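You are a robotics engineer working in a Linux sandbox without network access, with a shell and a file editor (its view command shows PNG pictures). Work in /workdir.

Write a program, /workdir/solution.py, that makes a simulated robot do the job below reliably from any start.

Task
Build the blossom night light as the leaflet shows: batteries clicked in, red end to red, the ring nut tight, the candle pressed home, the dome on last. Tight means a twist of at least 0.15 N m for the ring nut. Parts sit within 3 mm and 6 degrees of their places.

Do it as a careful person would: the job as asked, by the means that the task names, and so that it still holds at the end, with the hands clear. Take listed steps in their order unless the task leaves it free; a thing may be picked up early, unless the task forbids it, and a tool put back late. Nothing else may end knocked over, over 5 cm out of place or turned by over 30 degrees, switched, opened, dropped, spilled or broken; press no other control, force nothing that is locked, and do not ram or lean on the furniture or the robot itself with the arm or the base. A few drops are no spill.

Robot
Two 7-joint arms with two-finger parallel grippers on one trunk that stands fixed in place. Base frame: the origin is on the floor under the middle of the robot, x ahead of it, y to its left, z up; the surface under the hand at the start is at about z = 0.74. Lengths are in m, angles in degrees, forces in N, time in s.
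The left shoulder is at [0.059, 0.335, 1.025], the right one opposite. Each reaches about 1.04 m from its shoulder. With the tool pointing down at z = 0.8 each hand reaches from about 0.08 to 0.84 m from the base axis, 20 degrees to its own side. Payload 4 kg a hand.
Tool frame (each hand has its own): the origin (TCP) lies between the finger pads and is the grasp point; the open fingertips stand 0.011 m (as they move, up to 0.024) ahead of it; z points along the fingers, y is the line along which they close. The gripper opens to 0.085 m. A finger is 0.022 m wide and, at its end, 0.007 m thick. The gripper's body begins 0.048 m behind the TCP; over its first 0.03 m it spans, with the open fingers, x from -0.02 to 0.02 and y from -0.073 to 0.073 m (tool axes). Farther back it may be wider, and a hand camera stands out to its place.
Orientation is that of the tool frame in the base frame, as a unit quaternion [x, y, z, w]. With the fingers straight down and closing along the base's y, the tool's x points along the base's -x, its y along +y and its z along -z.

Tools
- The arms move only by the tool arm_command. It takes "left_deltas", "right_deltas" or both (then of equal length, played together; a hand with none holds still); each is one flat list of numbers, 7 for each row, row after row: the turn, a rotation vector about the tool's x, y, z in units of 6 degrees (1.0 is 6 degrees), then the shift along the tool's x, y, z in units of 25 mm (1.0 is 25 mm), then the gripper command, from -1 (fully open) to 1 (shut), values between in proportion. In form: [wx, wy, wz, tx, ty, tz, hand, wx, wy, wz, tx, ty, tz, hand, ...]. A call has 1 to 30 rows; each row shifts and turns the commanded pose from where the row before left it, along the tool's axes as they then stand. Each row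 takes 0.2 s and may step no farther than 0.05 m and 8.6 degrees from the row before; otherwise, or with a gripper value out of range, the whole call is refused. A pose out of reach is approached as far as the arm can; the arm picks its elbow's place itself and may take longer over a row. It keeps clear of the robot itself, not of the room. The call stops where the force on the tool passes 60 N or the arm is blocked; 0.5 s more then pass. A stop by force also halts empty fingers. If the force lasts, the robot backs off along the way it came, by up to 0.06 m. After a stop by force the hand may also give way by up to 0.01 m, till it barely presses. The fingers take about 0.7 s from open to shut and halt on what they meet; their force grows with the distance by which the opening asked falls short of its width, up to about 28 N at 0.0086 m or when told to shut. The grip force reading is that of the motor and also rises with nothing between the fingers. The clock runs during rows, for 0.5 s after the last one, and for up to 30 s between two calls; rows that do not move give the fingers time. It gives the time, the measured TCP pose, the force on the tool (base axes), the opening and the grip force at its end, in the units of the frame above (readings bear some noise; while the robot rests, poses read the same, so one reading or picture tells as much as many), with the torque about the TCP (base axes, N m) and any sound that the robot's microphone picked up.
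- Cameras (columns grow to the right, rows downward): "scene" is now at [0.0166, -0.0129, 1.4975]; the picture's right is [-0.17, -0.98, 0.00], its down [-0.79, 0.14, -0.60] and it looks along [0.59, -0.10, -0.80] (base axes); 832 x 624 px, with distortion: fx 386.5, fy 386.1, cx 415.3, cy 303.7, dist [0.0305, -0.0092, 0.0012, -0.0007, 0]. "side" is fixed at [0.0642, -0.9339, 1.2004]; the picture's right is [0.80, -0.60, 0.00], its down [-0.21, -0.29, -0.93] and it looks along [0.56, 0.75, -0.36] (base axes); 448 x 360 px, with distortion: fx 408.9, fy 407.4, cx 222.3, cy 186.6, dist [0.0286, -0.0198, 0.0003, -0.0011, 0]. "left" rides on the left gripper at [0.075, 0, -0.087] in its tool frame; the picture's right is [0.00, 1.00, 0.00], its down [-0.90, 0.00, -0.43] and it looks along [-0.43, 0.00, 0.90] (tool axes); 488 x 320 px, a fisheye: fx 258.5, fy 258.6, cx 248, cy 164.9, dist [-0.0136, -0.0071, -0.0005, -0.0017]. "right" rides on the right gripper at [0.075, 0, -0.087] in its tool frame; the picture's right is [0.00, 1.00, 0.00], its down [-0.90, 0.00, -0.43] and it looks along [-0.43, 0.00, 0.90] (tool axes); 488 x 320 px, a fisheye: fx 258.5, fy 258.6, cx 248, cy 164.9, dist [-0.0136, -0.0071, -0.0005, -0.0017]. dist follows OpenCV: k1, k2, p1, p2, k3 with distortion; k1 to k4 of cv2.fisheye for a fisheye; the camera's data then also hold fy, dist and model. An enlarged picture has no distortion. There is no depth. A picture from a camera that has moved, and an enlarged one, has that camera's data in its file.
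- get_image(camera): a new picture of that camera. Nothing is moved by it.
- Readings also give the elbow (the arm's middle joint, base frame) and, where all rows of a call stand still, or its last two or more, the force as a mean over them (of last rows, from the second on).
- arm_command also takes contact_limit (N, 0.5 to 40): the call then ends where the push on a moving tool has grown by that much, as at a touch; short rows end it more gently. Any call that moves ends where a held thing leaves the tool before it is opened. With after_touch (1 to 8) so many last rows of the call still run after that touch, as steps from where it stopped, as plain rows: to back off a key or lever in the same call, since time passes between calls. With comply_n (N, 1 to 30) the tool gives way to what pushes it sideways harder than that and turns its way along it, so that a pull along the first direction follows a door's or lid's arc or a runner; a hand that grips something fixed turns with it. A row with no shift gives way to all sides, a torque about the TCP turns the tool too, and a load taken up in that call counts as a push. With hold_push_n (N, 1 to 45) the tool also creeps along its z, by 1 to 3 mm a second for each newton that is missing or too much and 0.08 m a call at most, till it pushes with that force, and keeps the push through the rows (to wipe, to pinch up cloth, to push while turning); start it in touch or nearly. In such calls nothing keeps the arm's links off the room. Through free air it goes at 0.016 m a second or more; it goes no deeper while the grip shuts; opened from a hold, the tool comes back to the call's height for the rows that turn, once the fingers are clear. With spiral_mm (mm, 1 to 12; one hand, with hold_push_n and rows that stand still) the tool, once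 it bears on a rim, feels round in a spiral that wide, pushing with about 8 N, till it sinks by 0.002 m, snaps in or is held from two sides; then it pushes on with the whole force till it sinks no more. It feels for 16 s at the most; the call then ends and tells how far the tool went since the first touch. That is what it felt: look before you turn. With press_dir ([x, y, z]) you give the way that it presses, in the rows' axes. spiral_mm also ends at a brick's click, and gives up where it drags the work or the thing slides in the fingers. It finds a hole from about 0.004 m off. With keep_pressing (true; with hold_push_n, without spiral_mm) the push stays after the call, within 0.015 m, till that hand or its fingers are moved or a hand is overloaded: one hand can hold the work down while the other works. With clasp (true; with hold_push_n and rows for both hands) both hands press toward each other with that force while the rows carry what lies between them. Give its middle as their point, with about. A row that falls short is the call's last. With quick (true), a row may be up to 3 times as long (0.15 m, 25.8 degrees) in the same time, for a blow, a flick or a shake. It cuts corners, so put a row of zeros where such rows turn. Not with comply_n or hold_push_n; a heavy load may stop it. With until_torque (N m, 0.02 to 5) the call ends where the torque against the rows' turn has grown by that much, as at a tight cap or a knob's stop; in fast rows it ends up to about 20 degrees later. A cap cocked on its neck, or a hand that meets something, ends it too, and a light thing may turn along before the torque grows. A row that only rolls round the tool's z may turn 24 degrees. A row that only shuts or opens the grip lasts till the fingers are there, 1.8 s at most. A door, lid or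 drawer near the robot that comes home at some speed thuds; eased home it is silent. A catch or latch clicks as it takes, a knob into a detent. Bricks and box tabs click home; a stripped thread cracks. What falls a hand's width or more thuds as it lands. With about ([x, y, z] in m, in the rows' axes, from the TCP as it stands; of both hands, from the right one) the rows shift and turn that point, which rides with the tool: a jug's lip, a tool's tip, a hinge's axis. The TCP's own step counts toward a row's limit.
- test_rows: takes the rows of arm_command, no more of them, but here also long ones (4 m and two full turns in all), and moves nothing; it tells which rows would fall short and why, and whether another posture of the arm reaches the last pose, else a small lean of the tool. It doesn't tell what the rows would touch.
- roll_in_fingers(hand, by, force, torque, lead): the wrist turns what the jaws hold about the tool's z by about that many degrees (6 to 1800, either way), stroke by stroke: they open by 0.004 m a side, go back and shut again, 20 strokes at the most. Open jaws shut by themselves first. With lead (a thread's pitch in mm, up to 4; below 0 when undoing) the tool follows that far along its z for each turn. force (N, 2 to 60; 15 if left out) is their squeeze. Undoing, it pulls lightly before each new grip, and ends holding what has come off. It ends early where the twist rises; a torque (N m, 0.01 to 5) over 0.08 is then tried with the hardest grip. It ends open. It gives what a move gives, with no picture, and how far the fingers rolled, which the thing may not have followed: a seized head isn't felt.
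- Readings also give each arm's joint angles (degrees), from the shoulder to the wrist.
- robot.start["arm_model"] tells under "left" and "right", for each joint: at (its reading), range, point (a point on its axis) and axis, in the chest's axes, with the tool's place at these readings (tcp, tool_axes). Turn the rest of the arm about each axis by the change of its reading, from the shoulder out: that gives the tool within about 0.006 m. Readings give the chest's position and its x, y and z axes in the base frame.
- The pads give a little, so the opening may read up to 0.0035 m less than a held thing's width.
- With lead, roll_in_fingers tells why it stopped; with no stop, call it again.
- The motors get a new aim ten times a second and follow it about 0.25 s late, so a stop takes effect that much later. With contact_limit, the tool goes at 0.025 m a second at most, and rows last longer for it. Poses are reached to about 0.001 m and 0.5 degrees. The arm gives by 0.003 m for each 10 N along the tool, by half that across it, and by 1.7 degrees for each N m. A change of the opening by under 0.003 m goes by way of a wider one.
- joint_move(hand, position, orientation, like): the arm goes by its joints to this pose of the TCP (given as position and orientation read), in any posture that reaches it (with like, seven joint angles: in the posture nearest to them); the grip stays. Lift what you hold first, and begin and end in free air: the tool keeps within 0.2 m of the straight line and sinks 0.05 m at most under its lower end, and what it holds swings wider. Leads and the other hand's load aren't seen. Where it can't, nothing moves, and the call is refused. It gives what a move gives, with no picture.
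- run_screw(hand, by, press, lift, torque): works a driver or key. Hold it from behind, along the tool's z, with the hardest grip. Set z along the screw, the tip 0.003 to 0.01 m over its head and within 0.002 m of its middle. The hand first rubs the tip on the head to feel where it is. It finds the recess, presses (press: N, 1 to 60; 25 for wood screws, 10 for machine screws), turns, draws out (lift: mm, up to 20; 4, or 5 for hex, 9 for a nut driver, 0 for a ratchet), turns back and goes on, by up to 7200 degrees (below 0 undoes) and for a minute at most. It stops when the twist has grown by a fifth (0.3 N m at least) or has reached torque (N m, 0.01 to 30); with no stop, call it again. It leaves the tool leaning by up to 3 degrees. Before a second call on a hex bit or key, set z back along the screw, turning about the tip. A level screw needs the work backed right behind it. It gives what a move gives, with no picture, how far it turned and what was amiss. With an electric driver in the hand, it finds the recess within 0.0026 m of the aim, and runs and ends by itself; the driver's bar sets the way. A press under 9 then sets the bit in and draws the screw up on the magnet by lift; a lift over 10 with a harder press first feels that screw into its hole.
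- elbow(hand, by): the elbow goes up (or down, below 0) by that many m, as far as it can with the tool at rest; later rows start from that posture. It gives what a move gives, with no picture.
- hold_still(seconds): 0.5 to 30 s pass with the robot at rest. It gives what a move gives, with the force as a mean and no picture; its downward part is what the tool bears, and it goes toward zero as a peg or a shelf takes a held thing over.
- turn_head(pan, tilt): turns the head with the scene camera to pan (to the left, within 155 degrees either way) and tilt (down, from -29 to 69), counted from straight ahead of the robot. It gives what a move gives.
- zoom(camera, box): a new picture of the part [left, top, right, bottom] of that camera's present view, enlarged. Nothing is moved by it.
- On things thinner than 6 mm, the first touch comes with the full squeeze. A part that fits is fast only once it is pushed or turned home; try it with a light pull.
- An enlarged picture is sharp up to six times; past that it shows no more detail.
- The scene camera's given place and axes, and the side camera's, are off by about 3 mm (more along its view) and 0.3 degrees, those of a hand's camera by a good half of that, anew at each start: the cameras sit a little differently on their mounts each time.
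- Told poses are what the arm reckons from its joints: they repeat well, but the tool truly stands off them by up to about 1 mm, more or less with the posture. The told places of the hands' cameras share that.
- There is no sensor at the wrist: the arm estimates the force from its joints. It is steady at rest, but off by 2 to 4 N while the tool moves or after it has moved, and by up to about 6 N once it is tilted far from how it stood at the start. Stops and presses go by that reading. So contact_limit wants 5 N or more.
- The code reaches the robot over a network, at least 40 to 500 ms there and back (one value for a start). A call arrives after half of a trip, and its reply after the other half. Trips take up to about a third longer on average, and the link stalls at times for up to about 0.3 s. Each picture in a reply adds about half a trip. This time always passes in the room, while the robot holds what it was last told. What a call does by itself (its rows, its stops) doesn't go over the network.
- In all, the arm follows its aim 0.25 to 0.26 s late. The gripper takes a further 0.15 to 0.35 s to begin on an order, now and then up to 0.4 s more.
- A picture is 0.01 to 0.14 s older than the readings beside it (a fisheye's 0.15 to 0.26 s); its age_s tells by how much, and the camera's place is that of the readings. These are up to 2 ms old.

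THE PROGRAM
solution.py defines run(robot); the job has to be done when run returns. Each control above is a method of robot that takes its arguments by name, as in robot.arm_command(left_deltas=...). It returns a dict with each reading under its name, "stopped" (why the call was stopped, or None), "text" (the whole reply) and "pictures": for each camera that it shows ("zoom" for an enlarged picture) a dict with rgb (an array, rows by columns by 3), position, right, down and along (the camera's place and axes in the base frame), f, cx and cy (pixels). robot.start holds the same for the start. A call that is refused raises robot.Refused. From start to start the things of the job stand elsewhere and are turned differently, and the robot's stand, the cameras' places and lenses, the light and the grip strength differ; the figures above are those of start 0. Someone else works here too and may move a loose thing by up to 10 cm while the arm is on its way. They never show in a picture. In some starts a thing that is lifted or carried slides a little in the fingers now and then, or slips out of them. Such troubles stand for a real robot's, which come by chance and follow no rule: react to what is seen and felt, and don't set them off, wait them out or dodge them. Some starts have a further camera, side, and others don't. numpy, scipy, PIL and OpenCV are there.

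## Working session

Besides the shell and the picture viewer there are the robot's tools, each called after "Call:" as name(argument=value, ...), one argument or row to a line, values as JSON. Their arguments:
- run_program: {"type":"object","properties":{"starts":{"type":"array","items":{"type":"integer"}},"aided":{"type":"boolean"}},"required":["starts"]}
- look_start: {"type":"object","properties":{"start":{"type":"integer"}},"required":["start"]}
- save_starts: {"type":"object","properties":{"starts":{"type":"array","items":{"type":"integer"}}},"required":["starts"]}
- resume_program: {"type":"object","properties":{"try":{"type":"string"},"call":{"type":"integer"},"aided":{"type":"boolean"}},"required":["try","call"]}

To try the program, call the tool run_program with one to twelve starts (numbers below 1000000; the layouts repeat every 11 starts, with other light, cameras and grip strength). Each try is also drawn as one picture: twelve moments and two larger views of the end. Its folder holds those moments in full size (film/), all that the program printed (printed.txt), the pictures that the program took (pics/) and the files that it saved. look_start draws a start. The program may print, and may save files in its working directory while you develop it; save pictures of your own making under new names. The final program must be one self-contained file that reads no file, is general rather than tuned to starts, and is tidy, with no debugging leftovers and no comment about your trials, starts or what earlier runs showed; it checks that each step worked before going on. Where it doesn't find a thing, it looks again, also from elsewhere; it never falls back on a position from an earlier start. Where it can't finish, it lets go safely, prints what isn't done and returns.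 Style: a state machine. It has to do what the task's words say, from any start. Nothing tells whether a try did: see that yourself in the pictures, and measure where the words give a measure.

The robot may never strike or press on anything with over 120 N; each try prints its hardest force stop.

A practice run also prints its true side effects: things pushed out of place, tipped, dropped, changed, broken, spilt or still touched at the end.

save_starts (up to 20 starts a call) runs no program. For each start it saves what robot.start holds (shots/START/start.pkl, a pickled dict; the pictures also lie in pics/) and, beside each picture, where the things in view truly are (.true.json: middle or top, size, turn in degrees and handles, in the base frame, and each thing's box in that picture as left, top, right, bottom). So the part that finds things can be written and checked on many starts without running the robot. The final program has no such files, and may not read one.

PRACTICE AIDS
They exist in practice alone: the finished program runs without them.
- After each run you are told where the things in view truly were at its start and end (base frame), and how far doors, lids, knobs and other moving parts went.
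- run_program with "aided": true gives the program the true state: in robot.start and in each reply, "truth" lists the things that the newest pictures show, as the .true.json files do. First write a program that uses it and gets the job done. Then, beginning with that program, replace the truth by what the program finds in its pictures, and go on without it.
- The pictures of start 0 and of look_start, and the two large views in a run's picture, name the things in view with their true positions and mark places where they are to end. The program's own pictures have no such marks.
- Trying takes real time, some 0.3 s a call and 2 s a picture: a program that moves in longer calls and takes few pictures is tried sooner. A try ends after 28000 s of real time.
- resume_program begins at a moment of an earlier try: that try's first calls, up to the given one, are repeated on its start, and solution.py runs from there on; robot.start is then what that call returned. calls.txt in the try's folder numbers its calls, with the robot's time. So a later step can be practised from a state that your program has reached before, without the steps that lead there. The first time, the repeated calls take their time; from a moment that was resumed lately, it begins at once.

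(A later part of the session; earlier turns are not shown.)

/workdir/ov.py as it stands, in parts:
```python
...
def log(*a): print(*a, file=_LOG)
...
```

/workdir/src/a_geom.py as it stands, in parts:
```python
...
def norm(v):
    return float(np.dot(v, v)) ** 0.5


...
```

```bash
cd /workdir && cat src/h_bench.py
```

```text
# ------------------------------------------------------------------------------- knowing what is on the table

class Bench:
    """The robot and what it knows of the table: fixtures, loose parts, the lamp and what has been fitted to it."""

    def __init__(self, robot):
        self.robot = robot
        self.readings = dict(robot.start)
        self.arms = [Arm(robot, name, self.readings) for name in ('left', 'right')]
        self.head = None
        self.boards = {}
        self.lamp = None
        self.fitted = {}
        self.loose = []
        self.bare = None

    @property
    def frames(self):
        return {'lamp': self.lamp, 'rack': self.boards.get('rack'), 'room': Pose(np.zeros(3))}

    @property
    def built(self):
        return [Thing(thing.kind, self.lamp @ thing.pose) for thing in self.fitted.values()]

    @property
    def fixtures(self):
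        decks = {'deck': thing.pose for thing in self.loose + self.built if thing.kind == 'deck'}
        return {**self.boards, **decks, 'base': self.lamp}

    def board_pieces(self, kind):
        return pieces_of(kind, self.boards[kind]) if kind in self.boards else []

    def room(self, without=None):
        things = [Thing(kind, pose) for kind, pose in self.boards.items()] + [t for t in self.loose if t is not without]
        if self.lamp:
            things += [Thing('base', self.lamp)] + [thing for thing in self.built if thing.kind != 'battery']
        return Room(things)

    def park(self, arm):
        spot = Pose(vec(0.43, 0.67 * arm.side, 1.03 if arm.held else 0.95), tool_rotation(40 * arm.side))
        if norm(arm.pose.p - spot.p) > 0.01 and not arm.tangled:
            arm.travel(spot, self.room())
        if arm.tangled:
            arm.untangle(spot + Z * (1.05 - spot.p[2]))

    def go(self, arm, pose, without=None):
        """Moves one arm to a pose once the other is out of its way."""
        self.park(self.arms[arm is self.arms[0]])
        arm.travel(arm.pulled_in(pose), self.room(without))

    def free_pose(self, arm, pose):
        """The lowest pose over a given one that the open hand reaches with room round it."""
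        room = self.room()
        for rise in np.arange(0, 0.3, 0.01):
            raised = arm.pulled_in(pose + Z * rise)
            if room.hand_clearance(raised, 0.085) > 12 * MM:
                return raised
        raise Hitch('no room for the hand')

    def viewpoint(self, arm, point, height, facing=None):
        """A pose from which a hand's camera has a point in the middle of its picture."""
        if facing is None:
            facing = heading(point - arm.shoulder) if abs(arm.roll) > 120 else heading(arm.pose.R[:, 0])
        pose = arm.pulled_in(Pose(point + Z * height, tool_rotation(facing)))
        if arm.comfort(pose) is None:
            pose = Pose(pose.p, tool_rotation(heading(point - arm.shoulder)))
        return self.free_pose(arm, pose)

    def nearest_arm(self, point):
        return min(self.arms, key=lambda arm: norm(flat(point - arm.shoulder)))

    # ---- the head camera

    def overview(self):
        """Enlarged pictures of the whole table, with the arms out of the way."""
        for arm in self.arms:
            self.park(arm)
        return [self.head.look(vec(x, y, TABLE), 0.21) for x in (0.76, 0.4) for y in (0.38, -0.42, -0.02)]

    def survey(self, views=None):
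        """Finds everything afresh."""
        overhead = stitched(views or self.overview())
        table = area = table_area(overhead)
        self.boards = find_boards(overhead, table)
        leaflet = find_leaflet(overhead, table)
        if leaflet:
            self.boards['leaflet'] = leaflet
            area = table & ~overhead.outline(pieces_of('leaflet', leaflet))
        self.lamp = self.spot_lamp(overhead, area) or self.lamp
        if self.lamp is None:
            raise Hitch('the base is not to be seen')
        self.loose = []
        for kind, find, where in (('deck', find_deck, area), ('dome', find_dome, table)):
            pose = None if kind in self.fitted else find(overhead, where)
            self.loose += [Thing(kind, pose)] if pose else []
        self.adopt(overhead, table)
        bare = (overhead.mask('grey') * area > 0.5).astype(np.uint8)
        self.bare = overhead, cv2.distanceTransform(bare, cv2.DIST_L2, 3) * MM

    def adopt(self, overhead, table):
        """Adds the parts that an overhead map shows and that are still missing to the loose ones."""
        known = self.loose + [thing for thing in self.built if thing.kind != 'deck']
        if 'deck' not in self.fitted:
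            known += [Thing('base marks', self.lamp), Thing('post', self.lamp)]
        for thing in find_loose(overhead, self.fixtures, table, known):
            parts = [other for other in self.loose + self.built if other.kind in MARKS]
            if sum(other.kind == thing.kind for other in parts) < WANTED[thing.kind] and all(
                    norm(thing.middle - other.middle) > 15 * MM for other in parts):
                self.loose.append(thing)

    def bare_spots(self, radius, step):
        """Points on the table round which the head camera saw nothing within a radius."""
        overhead, distance = self.bare
        spots = table_grid(step)
        columns, rows = overhead.project(spots).astype(int).T
        return spots[distance[rows, columns] > radius]

    def spot_lamp(self, overhead, area):
        """The lamp's pose anywhere in an overhead map, or None."""
        middle = level(find_ring(overhead, 'walnut', area, 76 * MM, 90 * MM, TABLE + RIM_TOP), TABLE)
        if any(thing.kind in PICKS for thing in self.built):
            return self.read_lamp(overhead, upright(middle, self.lamp.yaw), 30)
        return self.read_lamp(overhead, upright(middle), 180)

    def read_lamp(self, view, pose, spread, hidden=()):
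        """The lamp's pose near a given one, or None. With no spread, or with picks over its marks, it keeps its yaw."""
        parts = [thing for thing in self.fitted.values() if thing.kind != 'deck']
        for _ in range(2):
            if 'deck' in self.fitted:
                covers = [piece for t in parts if t.kind != 'battery' for piece in hull_of(t.kind, pose @ t.pose)]
            else:
                covers = [piece for t in parts if spread < 90 for piece in pieces_of(t.kind, pose @ t.pose)]
                covers.append(pieces_of('post', pose)[0])
            seen, marked = locate('lamp' if 'deck' in self.fitted else 'base', [view], pose, spread, [*hidden, *covers])
            if seen and (spread == 0 or (marked < 0.35 and any(thing.kind in PICKS for thing in parts))):
                return upright(seen.p, pose.yaw)
            if marked < 0.3:
                return None
            if not parts or (norm(seen.p - pose.p) < 3 * MM and abs(wrap(seen.yaw - pose.yaw)) < 4):
                break
            pose, spread = seen, 5
        return seen

    def glance_at_lamp(self):
        """Checks with the head camera that the lamp still stands where it did."""
        overhead = self.head.look(self.lamp.p + Z * RIM_TOP, 0.2).overhead(self.lamp.p, (0.25, 0.25), MM)
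        seen = self.spot_lamp(overhead, ~overhead.outline(self.board_pieces('leaflet')))
        if seen and (norm(seen.p - self.lamp.p) > 5 * MM or abs(wrap(seen.yaw - self.lamp.yaw)) > 5):
            self.lamp = seen

    # ---- the hand cameras

    def calibrate(self):
        """Finds how each camera sits on its mount, from the holes of the deck and of the rack."""
        self.readings.update(self.robot.turn_head(pan=-3, tilt=53))
        self.head = Camera(self.robot, 'scene', self.robot.get_image(camera='scene')['pictures']['scene'])
        views = self.overview()
        self.head.balance_on(views, table_grid(0.015))
        self.survey(views)
        targets = {kind: pose for kind, pose in self.fixtures.items() if kind in HOLES}
        if not targets:
            raise Hitch('neither the deck nor the rack is to be seen')
        measured = {}
        for arm in self.arms:
            kind = min(targets, key=lambda k: norm(targets[k].p - arm.shoulder))
            measured[kind] = self.calibrate_hand(arm, kind, targets[kind])
        views, sightings = self.overview(), []
        for (kind, pose), view in itertools.product(measured.items(), views):
            seen = view.shows(pose.p) and locate(kind, [view], targets[kind], 0, self.board_pieces('rest'))[0]
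            if seen and norm(seen.p - targets[kind].p) < 4 * MM:
                shown, pixels = hole_pixels(view, seen(HOLES[kind]))
                sightings += [(view, pose(HOLES[kind][shown]), pixels)] if shown else []
        self.head.calibrate(sightings)
        for view in views:
            view.pose = self.head.corrected(view, self.head.error)
        self.survey(views)

    def calibrate_hand(self, arm, kind, pose):
        """Calibrates a hand's camera on three views of the deck or the rack, whose pose it returns."""
        views, sightings = [], []
        for angle in (-110, 0, 110):
            self.go(arm, self.viewpoint(arm, pose.p, 0.15, heading(pose.p - arm.shoulder) + angle))
            views.append(arm.camera.look(pose.p, 0.13))
        arm.camera.balance_on(views, self.bare_spots(0.02, 0.008))
        for view in views:
            seen, _ = locate(kind, [view], pose, 5, self.board_pieces('rest'))
            shown, pixels = hole_pixels(view, seen(HOLES[kind])) if seen else ([], None)
            if not shown:
                raise Hitch(f'the holes of the {kind} are not to be seen')
            sightings.append((view, HOLES[kind][shown], pixels))
        return arm.camera.calibrate(sightings, seen)

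    def two_views(self, arm, hover, point, radius):
        """Pictures of a point from a pose and, before that, with the camera rolled round to one side."""
        views = []
        for pose in (hover.turned(turn(hover.axis, -70 if arm.roll_at(hover) > 0 else 70)), hover):
            self.go(arm, self.free_pose(arm, pose))
            views.append(arm.camera.look(point, radius))
        return views

    def measure(self, arm, thing, hover):
        """Updates a loose thing's pose from close by."""
        size = {'deck': 0.12, 'dome': 0.07}.get(thing.kind, 0.06)
        views = self.two_views(arm, hover, thing.pose(Z * GRIPS[thing.kind][0] * MM * 0.8), size)
        if thing.kind == 'deck':
            pose, score = locate('deck', views, thing.pose, 180)
        elif thing.kind == 'dome':
            matches = [Match('knob', view, thing.pose, 25 * MM, 128) for view in views]
            pose, score = fit(matches, thing.pose, sliding(), sigmas=(10, 6, 3, 2, 1, 1))
        else:
            for chosen in (views, views[1:], views[:1]):
                pose, score = measure_loose(thing, chosen, self.fixtures)
                if score > 0.6:
                    break
        if score < 0.45:
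            raise Hitch(f'the {thing.kind} is not where it was')
        thing.pose = pose

    def watch_lamp(self, arm, spread=10):
        """Updates the lamp's pose with a hand's camera from where the hand is. Returns the picture."""
        view = arm.camera.look(self.lamp.p + Z * 0.04, 0.11)
        seen = self.read_lamp(view, self.lamp, spread, arm.load)
        if seen is None:
            raise Hitch('the lamp is not where it was')
        self.lamp = seen
        return view

    def watch_rack(self, arm, hole):
        view = arm.camera.look(hole, 0.09)
        hidden = [piece for thing in self.loose if thing.kind in MARKS for piece in hull_of(thing.kind, thing.pose)]
        pose, marked = locate('rack', [view], self.boards['rack'], 0, hidden + arm.load + self.board_pieces('rest'))
        if marked < 0.3:
            raise Hitch('the rack is not where it was')
        self.boards['rack'] = pose

    def watch_load(self, arm, since):
        """Updates the pose of the part in a hand's fingers, which it may have changed since it was 'gripped',
        'carried', 'pushed' against something or 'sighted'. Returns the picture if that shows the part."""
        grasp, tool = arm.held, arm.pose
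        pose, pivot = tool @ grasp.pose, tool(grasp.point)
        large = grasp.kind in ('deck', 'dome')
        corners = np.vstack(arm.load)
        view = arm.camera.look((corners.min(0) + corners.max(0)) / 2 - Z * 0.01, 0.12 if large else 0.05)
        if grasp.kind == 'dome':
            expected = pose(Z * 2 * MM)
            rim = find_dome_rim(view, expected)
            if rim is not None:
                pose = pose.turned(swing(expected - pivot, rim - pivot), expected) + (rim - expected)
                grasp.pose = tool.inverse() @ pose
            return view
        across, closing, _ = tool.R.T
        if since != 'gripped':
            swings = {'carried': (3, 0.7), 'pushed': (6, 4), 'sighted': (0.3, 0.3)}[since]
            freedoms = shifts(across * MM, closing * 0.4 * MM, Z * 2 * MM) + turns(closing * swings[0], across * swings[1])
        elif grasp.kind in PICKS and pose.tilt < 30:
            freedoms, pivot = sliding(0.4 * MM) + turns(X * 2, Y * 2), pose.p
        else:
            freedoms = sliding(1.5 * MM) + turns(closing * 0.5, across * 0.5, Z * 1)
        if grasp.kind in ('leaf', 'deck'):
            freedoms += turns(pose.axis * 20)
        behind = [thing for thing in self.loose + self.built if thing.kind in MARKS] + [Thing('post', self.lamp)]
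        matches = [Match(kind, view, pose, pixels=200 if large else 128, behind=behind)
                   for kind in [grasp.kind] + ['deck marks'] * (grasp.kind == 'deck')]
        before = np.mean([match.score(pose) for match in matches])
        pose, score = fit(matches, pose, freedoms, pivot)
        if score > max(before + 0.08, 0.4) or (score > 0.75 and (grasp.kind != 'candle' or since == 'sighted')):
            grasp.pose = tool.inverse() @ pose
        return view if score > 0.4 else None

    def sight_axis(self, arm):
        """Finds which way a held pick or candle points by showing it to the head camera from two sides, as the hand's
        own camera looks nearly along it."""
        grasp, eye = arm.held, self.head.nominal.pose.p
        behind = min(self.bare_spots(0.035, 0.02), key=lambda spot: norm(spot - vec(0.55, 0.05 * arm.side, TABLE)))
        spot, sight = behind + 0.2 * (eye - behind), unit(behind - eye)
        planes = []
        for side in sorted((-45, 45), key=lambda side: abs(wrap(side - heading(arm.pose.R[:, 0])))):
            rotation = tool_rotation(heading(sight) + side)
            rotation = swing(rotation @ grasp.pose.axis, Z) @ rotation
            self.go(arm, Pose(spot - rotation @ grasp.pose.p, rotation))
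            part = arm.pose @ grasp.pose
            match = Match(grasp.kind, self.head.look(part(Z * 0.025), 0.08), part, pixels=128, hidden=arm.fingers)
            freedoms = shifts(*match.view.pose.R.T[:2] * 4 * MM) + turns(sight * 10, cross(sight, Z) * 3)
            seen, score = fit([match], part, freedoms, arm.pose(grasp.point), (6, 4, 2, 2, 1, 1))
            planes += [cross(sight, seen.axis) @ arm.pose.R] * (score > 0.4)
        if len(planes) == 2:
            axis = cross(*planes)
            grasp.pose = grasp.pose.turned(swing(grasp.pose.axis, axis * (axis @ grasp.pose.axis)), grasp.point)

    def search(self, kinds):
        """Looks for a part from above with the hand cameras, where the head camera cannot see it."""
        for x, y in itertools.product((0.7, 0.45), (-0.35, -0.1, 0.15, 0.35)):
            spot = vec(x, y, TABLE)
            arm = self.nearest_arm(spot)
            self.go(arm, self.viewpoint(arm, spot, 0.27, heading(spot - arm.shoulder)))
            overhead = arm.camera.look(spot, 0.25).overhead(spot, (0.25, 0.25), 0.8 * MM)
            self.adopt(overhead, table_area(overhead))
            if any(thing.kind in kinds for thing in self.loose):
                return
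        raise Hitch(f'no {" or ".join(kinds)} is to be seen')
```

```bash
cd /workdir && cat src/f_robot.py
```

```text
# -------------------------------------------------------------------------------------------- arms and cameras

class Hitch(Exception):
    """A step did not go as planned."""


class Camera:
    """One camera with its colour balance and the correction of its place on its mount."""

    def __init__(self, robot, name, picture, mount=lambda: Pose(np.zeros(3)), hides=list):
        self.robot, self.name, self.mount, self.hides = robot, name, mount, hides
        self.fisheye = picture.get('model') == 'fisheye'
        self.error = Pose(np.zeros(3))
        self.nominal = View(picture['rgb'], mount().inverse() @ self.told(picture), picture['f'],
                            [picture['cx'], picture['cy']])
        self.balance = np.ones(3, np.float32)

    @staticmethod
    def told(picture):
        axes = np.column_stack([picture[axis] for axis in ('right', 'down', 'along')])
        return Pose(np.array(picture['position'], float), Rotation.from_matrix(axes).as_matrix())

    def balance_on(self, views, spots):
        """Takes the commonest pale tint that the views show at spots of the table for grey, from these views on."""
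        samples = []
        for view in views:
            columns, rows = view.project(spots[view.shows(spots)]).astype(int).T
            samples += list(blur(view.rgb, 2)[rows, columns][~view.outline(view.hidden, 8)[rows, columns]])
        tints = np.array([sample / sample[1] for sample in samples
                          if max(0.15, 0.7 * sample.max()) < sample.min() and max(sample * self.balance) < 0.96])
        if len(tints) > 20:
            commonest = max(tints[::5], key=lambda tint: np.sum(np.abs(tints - tint).max(1) < 0.012))
            tint = tints[np.abs(tints - commonest).max(1) < 0.02].mean(0)
            self.balance *= tint
            for view in views:
                view.rgb /= tint

    def pixels(self, points):
        """About where points are in the camera's whole picture."""
        local = (self.mount() @ self.nominal.pose).inverse()(points)
        off_axis = np.maximum(np.hypot(local[..., :1], local[..., 1:2]), 1e-9)
        angle = np.arctan2(off_axis, local[..., 2:])
        spread = angle if self.fisheye else np.tan(np.minimum(angle, 1.5))
        return self.nominal.centre + self.nominal.focal * spread * local[..., :2] / off_axis

    def look(self, point, radius):
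        """An enlarged picture of the surroundings of a point."""
        width, height = self.nominal.size
        half = self.nominal.focal * np.arctan2(radius, norm(point - (self.mount() @ self.nominal.pose).p))
        half = np.minimum(vec(half * (1 if self.fisheye else width / height), half), (width / 2, height / 2))
        middle = np.clip(self.pixels(point), half, (width, height) - half)
        box = [int(edge) for edge in (*(middle - half), *(middle + half))]
        picture = self.robot.zoom(camera=self.name, box=box)['pictures']['zoom']
        rgb = np.maximum(picture['rgb'], 1).astype(np.float32) / 255 / self.balance
        view = View(rgb, self.told(picture), picture['f'], [picture['cx'], picture['cy']])
        view.mount, view.told, view.hidden = self.mount(), view.pose, self.hides()
        view.pose = self.corrected(view, self.error)
        return view

    def corrected(self, view, error):
        frame = view.mount @ self.nominal.pose
        return frame @ error @ frame.inverse() @ view.told

    def calibrate(self, sightings, target=None):
        """Finds the mount's error from (view, points, pixels) triples. With a target, the points are in its frame
        and its place on the table is found as well and returned."""
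        def unpack(values):
            error = Pose(values[:3] * 2 * MM, cv2.Rodrigues(np.radians(values[3:6] * 0.25))[0])
            place = target.turned(turn(Z, values[8])) + flat(values[6:8] * 5 * MM) if target else Pose(np.zeros(3))
            return error, place

        def misfit(values):
            error, place = unpack(values)
            errors = [values]
            for view, points, pixels in sightings:
                view.pose = self.corrected(view, error)
                scale = norm(place(points).mean(0) - view.pose.p) / view.focal / (0.3 * MM)
                errors.append((view.project(place(points)) - pixels).ravel() * scale)
            return np.concatenate(errors)

        values = optimize.least_squares(misfit, np.zeros(9), loss='soft_l1').x
        if np.median(np.abs(misfit(values)[9:])) > 4 or np.abs(values[:6]).max() > 8:
            raise Hitch(f'the pictures of the {self.name} camera do not agree')
        self.error, place = unpack(values)
        return place


class Arm:
    """One arm: where it can go, and moving it there."""

    ROLL_LIMIT = 150
    EASY_POSTURE = (-40, 25, 0, 85, 0, 70, 0)

    def __init__(self, robot, name, readings):
        self.robot, self.name, self.readings = robot, name, readings
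        self.side = 1 if name == 'left' else -1
        model = robot.start['arm_model'][name]
        joints = np.array(model['point'])
        self.shoulder = robot.start['chest position'] + joints[1] @ np.array(robot.start['chest axes'])
        self.upper, self.fore = norm(joints[3] - joints[1]), norm(joints[5] - joints[3])
        self.hand = norm(model['tcp'] - joints[5])
        self.asked = 0.085
        self.held = None
        self.sounds = ''
        picture = robot.start.get('pictures', {}).get(name) or robot.get_image(camera=name)['pictures'][name]
        self.camera = Camera(robot, name, picture, lambda: self.pose, lambda: self.fingers)

    @property
    def pose(self):
        return Pose(np.array(self.readings[self.name + '_position']),
                    Rotation.from_quat(self.readings[self.name + '_orientation']).as_matrix())

    @property
    def opening(self):
        return self.readings[self.name + '_opening']

    @property
    def roll(self):
        return self.side * self.readings[self.name + '_joint angles'][6]

    @property
    def tangled(self):
        """Whether the upper arm has swung past the vertical, which winds up the shoulder."""
        swivel, lean = self.readings[self.name + '_joint angles'][:2]
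        return abs(swivel) > 110 or lean < 0

    @property
    def fingers(self):
        return [self.pose(piece) for piece in finger_pieces(self.opening + (2 * MM if self.held else 0))]

    @property
    def load(self):
        return hull_of(self.held.kind, self.pose @ self.held.pose) if self.held else []

    def is_at(self, pose, distance, angle):
        return norm(self.pose.p - pose.p) < distance and max(map(between, self.pose.R.T, pose.R.T)) < angle

    def slack(self, pose):
        """How much farther the wrist could be from the shoulder."""
        return self.upper + self.fore - norm(pose.p - pose.axis * self.hand - self.shoulder)

    def forearm(self, pose):
        span = pose.p - pose.axis * self.hand - self.shoulder
        length = min(norm(span), self.upper + self.fore - MM)
        along = (self.upper ** 2 - self.fore ** 2 + length ** 2) / (2 * length)
        outward = turn(span, -20 * self.side) @ unit(cross(cross(span, Z), span))
        return unit(unit(span) * (length - along) - outward * np.sqrt(max(self.upper ** 2 - along ** 2, 0)))

    def roll_at(self, pose):
        """About the angle of the last joint at a pose, counted about the tool's z."""
        return wrap(90 - heading(cross(pose.axis, self.forearm(pose)) @ pose.R))

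    def comfort(self, pose):
        """A cost for standing at a pose, or None where the arm cannot."""
        slack = self.slack(pose)
        if not 6 * MM < slack < 0.45:
            return None
        forearm, roll = self.forearm(pose), abs(self.roll_at(pose))
        bent_down = cross(forearm, pose.axis) @ cross(Z, forearm) > 0
        if roll > self.ROLL_LIMIT or not bent_down or not 28 < between(forearm, pose.axis) < 110:
            return None
        return max(0, 1 - slack / 0.025) + max(0, roll - 120) / 40

    def pulled_in(self, pose):
        """The pose, drawn level toward the shoulder or with the wrist unbent as far as is needed to reach it."""
        for _ in range(60):
            forearm = self.forearm(pose)
            if self.slack(pose) < 8 * MM:
                pose = pose + unit(flat(self.shoulder - pose.p + pose.axis * self.hand)) * 5 * MM
            elif between(forearm, pose.axis) > 113:
                pose = pose.turned(turn(cross(pose.axis, forearm), 1))
            else:
                break
        return pose

    def command(self, poses, **options):
        """Moves the tool through poses, one row each. Returns why it stopped early, or None."""
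        grip = float(np.clip(1 - 2 * self.asked / 0.085, -1, 1))
        steps = [a.inverse() @ b for a, b in zip([self.pose] + poses, poses)]
        rows = [[*np.degrees(cv2.Rodrigues(step.R)[0].ravel()) / 6, *step.p / 0.025, grip] for step in steps]
        for first in range(0, len(rows), 30):
            deltas = {self.name + '_deltas': [float(value) for row in rows[first:first + 30] for value in row]}
            reply = self.robot.arm_command(**deltas, **options)
            self.readings.update(reply)
            self.sounds += ' '.join(line for line in reply['text'].split('\n') if 'heard' in line)
            if self.held and (self.opening < self.held.width - 8 * MM or 'left the tool' in reply['text']):
                lost, self.held = self.held, None
                raise Hitch(f'the {lost.kind} left the fingers')
            if reply['stopped'] or 'out of reach' in reply['text']:
                return reply['stopped'] or 'out of reach'
        return None

    def line(self, start, end, step):
        """Rows along a straight line."""
        spin = cv2.Rodrigues(end.R @ start.R.T)[0].ravel()
        count = max(1, int(np.ceil(max(norm(end.p - start.p) / step, np.degrees(norm(spin)) / 8))))
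        return [start.turned(cv2.Rodrigues(spin * k)[0]) + (end.p - start.p) * k
                for k in np.arange(1, count + 1) / count]

    def rolling(self, start, angle, step=23.0, advance=0.0):
        """Rows that roll the tool about its own z."""
        count = int(np.ceil(abs(angle) / step))
        return [start.turned(turn(start.axis, angle * k)) + start.axis * advance * k
                for k in np.arange(1, count + 1) / max(count, 1)]

    def sweep(self, start, end, step):
        """Rows from one pose to another that roll the way round which the last joint allows."""
        def base(k):
            return start.turned(turn(cross(start.axis, end.axis) + 1e-9, k * lean)) + (end.p - start.p) * k

        lean = between(start.axis, end.axis)
        drift = np.unwrap(np.radians([self.roll_at(base(k)) for k in np.linspace(0, 1, 8)]))
        arrival = self.roll + np.degrees(drift[-1] - drift[0])
        spin = heading(end.R[:, 0] @ base(1).R)
        spin += 360 * round((self.roll_at(end) - arrival - spin) / 360)
        count = max(1, int(np.ceil(max(norm(end.p - start.p) / step, lean / 6))))
        during = np.clip(spin, *vec(-1, 1) * count * np.sqrt(8.2 ** 2 - (lean / count) ** 2))
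        before = spin - during if abs(self.roll) > abs(self.roll_at(end)) else 0
        rows = self.rolling(start, before)
        rows += [base(k).turned(turn(base(k).axis, before + during * k)) for k in np.arange(1, count + 1) / count]
        return rows + self.rolling(rows[-1], spin - during - before)

    def travel(self, target, room):
        """Goes to a pose over the top of whatever is in the way."""
        start = self.pose
        points = np.vstack([outside(round(opening, 3)) for opening in {max(self.asked, self.opening), self.opening}])
        if self.held:
            points = np.vstack([points] + pieces_of(self.held.kind, self.held.pose))
        wanted = 8 * MM + min(0.25 * norm(flat(target.p - start.p)), 17 * MM)
        for height in np.arange(max(start.p[2], target.p[2]), 1.25, 0.015):
            rise, fall = (self.pulled_in(Pose(level(pose.p, height), pose.R)) for pose in (start, target))
            route = self.sweep(rise, fall, 0.035 if self.held else 0.048)
            if all(room.clearance(pose(points)) > wanted for pose in [rise] + route):
                break
        else:
            raise Hitch('no free way for the hand')
        rows = self.line(start, rise, 0.025) + [rise] if norm(rise.p - start.p) > 2 * MM else []
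        rows += route
        if norm(fall.p - target.p) > 2 * MM:
            rows += [fall] + self.line(fall, target, 0.025)
        stopped = self.command(rows)
        if not stopped and not self.is_at(target, 2.5 * MM, 2):
            stopped = self.move(target)
        if stopped or not self.is_at(target, 4 * MM, 4):
            raise Hitch(f'the {self.name} arm did not get where it was sent ({stopped})')

    def untangle(self, target):
        self.readings.update(self.robot.joint_move(
            hand=self.name, position=target.p.tolist(), orientation=Rotation.from_matrix(target.R).as_quat().tolist(),
            like=list(self.EASY_POSTURE)))

    def move(self, target, step=0.02, **options):
        return self.command(self.line(self.pose, target, step), **options)

    def shift(self, offset, step=0.02, **options):
        return self.move(self.pose + offset, step, **options)

    def lift(self, height):
        """Goes straight up, gently at first, and inward only where the reach demands it."""
        clear = self.pose + Z * min(height, 0.02)
        rows = self.line(self.pose, clear, 0.007)
        if height > 0.02:
            rows += self.line(clear, self.pulled_in(self.pose + Z * height), 0.02)
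        if self.command(rows):
            raise Hitch(f'the {self.name} hand could not rise')

    def grip(self, opening):
        self.asked = opening
        self.command([self.pose])

    def release(self, extra=7 * MM):
        self.held = None
        self.grip(min(self.opening + extra, 0.085))

    def press(self, force, spiral=0):
        """Pushes straight down, feeling round for a hole if a spiral's width is given."""
        options = {'spiral_mm': spiral} if spiral else {}
        down = [float(value) for value in -Z @ self.pose.R]
        self.command([self.pose] * (2 if spiral else 8), hold_push_n=force, press_dir=down, **options)
```

```bash
cd /workdir && for s in 22 23 24 25 26 27 28 29 30 31 32; do echo "--- $s"; grep -n '!!!' runs/019_start$s/log.txt | cut -c1-120; done; ls runs/019_start25
```

```text
--- 22
226:!!! Hitch('the nut left the fingers')
897:!!! Hitch('the yellow pick does not find its hole')
914:!!! Hitch('the yellow left the fingers')
941:!!! Hitch('no hand can get at the part')
967:!!! Hitch('no hand can get at the part')
992:!!! Hitch('no hand can get at the part')
--- 23
--- 24
--- 25
193:!!! Hitch('the deck left the fingers')
225:!!! Hitch('the deck is not where it was')
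258:!!! Hitch('the deck is not where it was')
291:!!! Hitch('the deck is not where it was')
324:!!! Hitch('the deck is not where it was')
--- 26
805:!!! Hitch('the dome does not go down')
830:!!! Hitch('the dome does not go down')
--- 27
171:!!! Hitch('the deck left the fingers')
771:!!! Hitch('the fingers did not close on the yellow')
1045:!!! Hitch('the dome does not go down')
--- 28
677:!!! Hitch('the fingers did not close on the pink')
710:!!! Hitch('the pink left the fingers')
831:!!! Hitch('no hand can get at the part')
858:!!! Hitch('no hand can get at the part')
883:!!! Hitch('no hand can get at the part')
--- 29
131:!!! Hitch('the battery left the fingers')
234:!!! Hitch('the deck left the fingers')
864:!!! Hitch('the fingers did not close on the yellow')
901:!!! Hitch('the rack is not where it was')
920:!!! Hitch('the rack is not where it was')
1003:!!! Hitch('the yellow left the fingers')
1035:!!! Hitch('the yellow left the fingers')
--- 30
696:!!! Hitch('the fingers did not close on the yellow')
825:!!! Hitch('the fingers did not close on the yellow')
870:!!! Hitch('no yellow is to be seen')
912:!!! Hitch('no yellow is to be seen')
954:!!! Hitch('no yellow is to be seen')
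--- 31
161:!!! Hitch('the battery left the fingers')
749:!!! Hitch('the fingers did not close on the pink')
--- 32
189:!!! Hitch('the deck left the fingers')
548:!!! Hitch('the leaf left the fingers')
calls.txt
cases.pkl
film
film.png
log.txt
pics
printed.txt
solution.py
```

```bash
cd /workdir && for s in 25 27 29 32; do echo "--- $s"; n=$(grep -n 'deck left the' runs/019_start$s/log.txt | head -1 | cut -d: -f1); sed -n "$((n-14)),$((n))p" runs/019_start$s/log.txt | grep -v -e ' pic ' -e '^    fit' | cut -c1-220; done
```

```text
--- 25
measure 1s deck [525.3 -430.1 751.0] y63.0 t0.0 h0 ERR [1.3 0.9 0.0] true y63 t0
plan deck [525 -430 740] t0 right c0.7 w32 take f120 l0 -> lamp  f-28 l0 0s
  #87 172s r4 [525.5 -430.0 810.2] f120 l0 op46.4 F[2 -0 1] j7 -40,49,97/108  
  #88 174s r2 [525.7 -430.2 775.4] f120 l1 op46.4 F[2 -1 -0] j7 -38,51,94/105 cont8 
  #89 176s r1 [525.1 -430.1 775.5] f120 l1 op31.9 F[0 -0 1] j7 -38,51,94/105  
load True deck [525.7 -429.8 751.0] y63.2 t0.3 h140 ERR [0.7 0.2 0.0] true y63 t0 in [0.2 0.6 24.5] [-0.2 -0.1] TRUEin [0.4 -0.0 24.5]
  #91 179s r5 [525.5 -430.9 820.8] f120 l0 op31.9 F[0 -0 0] j7 -40,47,97/108  
glance 1s base [645.7 -200.5 772.0] y-84.6 t0.0 h0 ERR [1.7 0.5 0.0] true y-85 t0
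  #93 184s r17 [646.2 -199.3 869.6] f-28 l0 op0.0 F[1 -1 -0] j7 24,50,-27/-53  stopped in row 17 (right hand): the held thing left the tool; the commanded pose is now the measured one
!!! Hitch('the deck left the fingers')
--- 27
measure 1s deck [472.6 -342.5 751.0] y54.1 t0.0 h0 ERR [0.6 -0.5 0.0] true y54 t0
plan deck [473 -342 740] t0 right c0.6 w32 take f105 l0 -> lamp  f-39 l0 0s
  #74 133s r4 [471.4 -341.5 809.8] f105 l0 op46.3 F[-1 -1 0] j7 -33,43,66/76  
  #75 135s r2 [472.5 -342.3 776.1] f105 l0 op46.3 F[1 0 1] j7 -30,47,63/73 cont8 
  #76 136s r1 [472.5 -342.4 776.3] f105 l0 op31.7 F[1 0 -0] j7 -30,47,63/73  
load True deck [473.3 -342.5 751.0] y54.3 t0.3 h-25 ERR [1.3 -0.5 0.0] true y54 t0 in [-0.4 1.0 25.3] [-0.0 -0.2] TRUEin [0.5 -0.2 25.3]
  #78 139s r5 [472.6 -342.9 821.2] f105 l0 op31.7 F[0 0 -1] j7 -33,42,67/78  
glance 0s base [582.5 -101.6 772.0] y-89.7 t0.0 h0 ERR [0.5 0.4 0.0] true y-90 t0
  #80 142s r18 [521.9 -233.1 871.5] f76 l0 op0.0 F[-1 -0 1] j7 -15,40,37/43  stopped in row 9 (right hand): the held thing left the tool; the commanded pose is now the measured one
!!! Hitch('the deck left the fingers')
--- 29
  #104 188s r4 [488.4 -429.5 836.0] f60 l0 op85.3 F[-2 1 -1] j7 -38,39,44/47  
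measure 1s deck [488.0 -428.5 751.0] y3.8 t0.0 h0 ERR [1.0 0.5 0.0] true y4 t0
plan deck [488 -429 740] t0 right c0.5 w32 take f60 l0 -> lamp  f-37 l0 0s
  #106 190s r4 [487.2 -427.8 810.1] f60 l0 op46.4 F[-2 0 -1] j7 -37,42,43/45  
  #107 192s r2 [488.3 -427.9 775.0] f60 l0 op46.4 F[-2 0 0] j7 -34,45,40/42 cont8 
  #108 194s r1 [488.1 -428.9 775.6] f60 l0 op31.9 F[-2 -0 -1] j7 -34,45,40/42  
load True deck [488.8 -429.0 751.0] y4.0 t0.1 h-79 ERR [0.8 1.0 0.0] true y4 t0 in [0.2 0.7 24.6] [-0.1 0.0] TRUEin [-1.0 0.5 24.6]
  #110 197s r5 [488.4 -429.2 821.1] f60 l0 op0.0 F[0 -0 -1] j7 -37,40,44/46  stopped in row 5 (right hand): the held thing left the tool; the commanded pose is now the measured one
!!! Hitch('the deck left the fingers')
--- 32
  #84 159s r4 [451.2 -377.9 835.7] f30 l0 op84.8 F[-1 -0 -2] j7 -16,30,28/9  
measure 1s deck [450.5 -378.5 751.0] y154.3 t0.0 h0 ERR [-0.5 0.5 0.0] true y154 t0
plan deck [451 -378 740] t0 right c0.8 w32 take f45 l0 -> lamp  f163 l0 0s
  #86 162s r5 [450.3 -378.9 809.9] f45 l0 op45.9 F[-1 -0 -0] j7 -18,33,39/20  
  #87 164s r2 [450.8 -378.6 776.0] f45 l0 op45.9 F[-1 -1 -1] j7 -16,37,37/16 cont8 
  #88 166s r1 [450.9 -378.9 776.0] f45 l0 op31.4 F[-1 -0 -1] j7 -16,37,37/16  
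load True deck [450.6 -378.7 751.0] y154.4 t0.1 h-134 ERR [-0.4 0.3 0.0] true y154 t0 in [-0.1 -0.3 25.0] [-0.1 -0.1] TRUEin [-0.0 0.2 25.0]
  #90 168s r5 [450.7 -379.2 821.6] f45 l0 op0.0 F[-1 -1 -3] j7 -18,32,39/22  
!!! Hitch('the deck left the fingers')
```

```bash
cd /workdir && cat > t_slip.py <<'E'
import re,sys,glob,numpy as np
for run in sorted(sum([glob.glob(f'runs/{p}*') for p in sys.argv[1:]],[])):
    out=[];first=None;kind=None;prev=None
    L=open(run+'/log.txt').read().split('\n')
    for l in L:
        if l.startswith('plan '): first=None
        m=re.match(r'load \w+ (\w+) .*true y\S+ t(\d+) .*TRUEin \[(.*)\]',l)
        if m:
            v=np.array([float(x) for x in m.group(3).split()])
            if first is None: first=v; kind=m.group(1); n=0
            else:
                n+=1
                if n==1 and np.linalg.norm(v-first)>2.2: out.append(f'{kind}{np.round(v-first).astype(int)}'.replace(' ',',').replace(',,',',').replace('[,','['))
        m=re.match(r"!!! Hitch\('the (\w+) left",l)
        if m: out.append('OUT:'+m.group(1))
    print(run[5:],' '.join(out))
E
python3 t_slip.py 016 017 018 019; cat runs/019_start25/printed.txt; tail -5 runs/019_start25/calls.txt
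```

```text
016_start12 OUT:yellow pink[-1,1,-2]
016_start14 
016_start17 
016_start19 
While setting the deck on the base: the deck left the fingers
While setting the deck on the base: the deck is not where it was
While setting the deck on the base: the deck is not where it was
While setting the deck on the base: the deck is not where it was
While setting the deck on the base: the deck is not where it was
Not done: setting the deck on the base, setting the ring nut on the post, tightening the ring nut, pressing the candle home, planting the leaves, planting the blossoms, checking the picks, setting the dome on.
robot time 275 calls 146 pics 71
142 265.2 s zoom
143 267.3 s arm_command
144 267.6 s zoom
145 270.0 s arm_command
146 274.8 s arm_commandTraceback (most recent call last):
  File "/workdir/t_slip.py", line 4, in <module>
    L=open(run+'/log.txt').read().split('\n')
      ~~~~^^^^^^^^^^^^^^^^
FileNotFoundError: [Errno 2] No such file or directory: 'runs/017_start17/log.txt'
```

```bash
cd /workdir && python3 t_slip.py 018 019
```

```text
018_start11 
018_start13 pink[-1,2,0]
018_start15 
018_start16 
018_start17 yellow[-1,-4,-1]
018_start18 OUT:leaf
018_start20 
018_start21 
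019_start22 OUT:nut OUT:yellow
019_start23 nut[-2,0,1]
019_start24 
019_start25 OUT:deck
019_start26 
019_start27 OUT:deck pink[0,2,-1] yellow[1,5,0] yellow[-3,-1,-1]
019_start28 leaf[0,2,0] OUT:pink pink[0,-1,2]
019_start29 OUT:battery OUT:deck yellow[0,-4,-1] OUT:yellow OUT:yellow
019_start30 yellow[-1,6,4]
019_start31 OUT:battery
019_start32 battery[1,-3,1] battery[2,0,-1] OUT:deck OUT:leaf leaf[1,-3,0]
```

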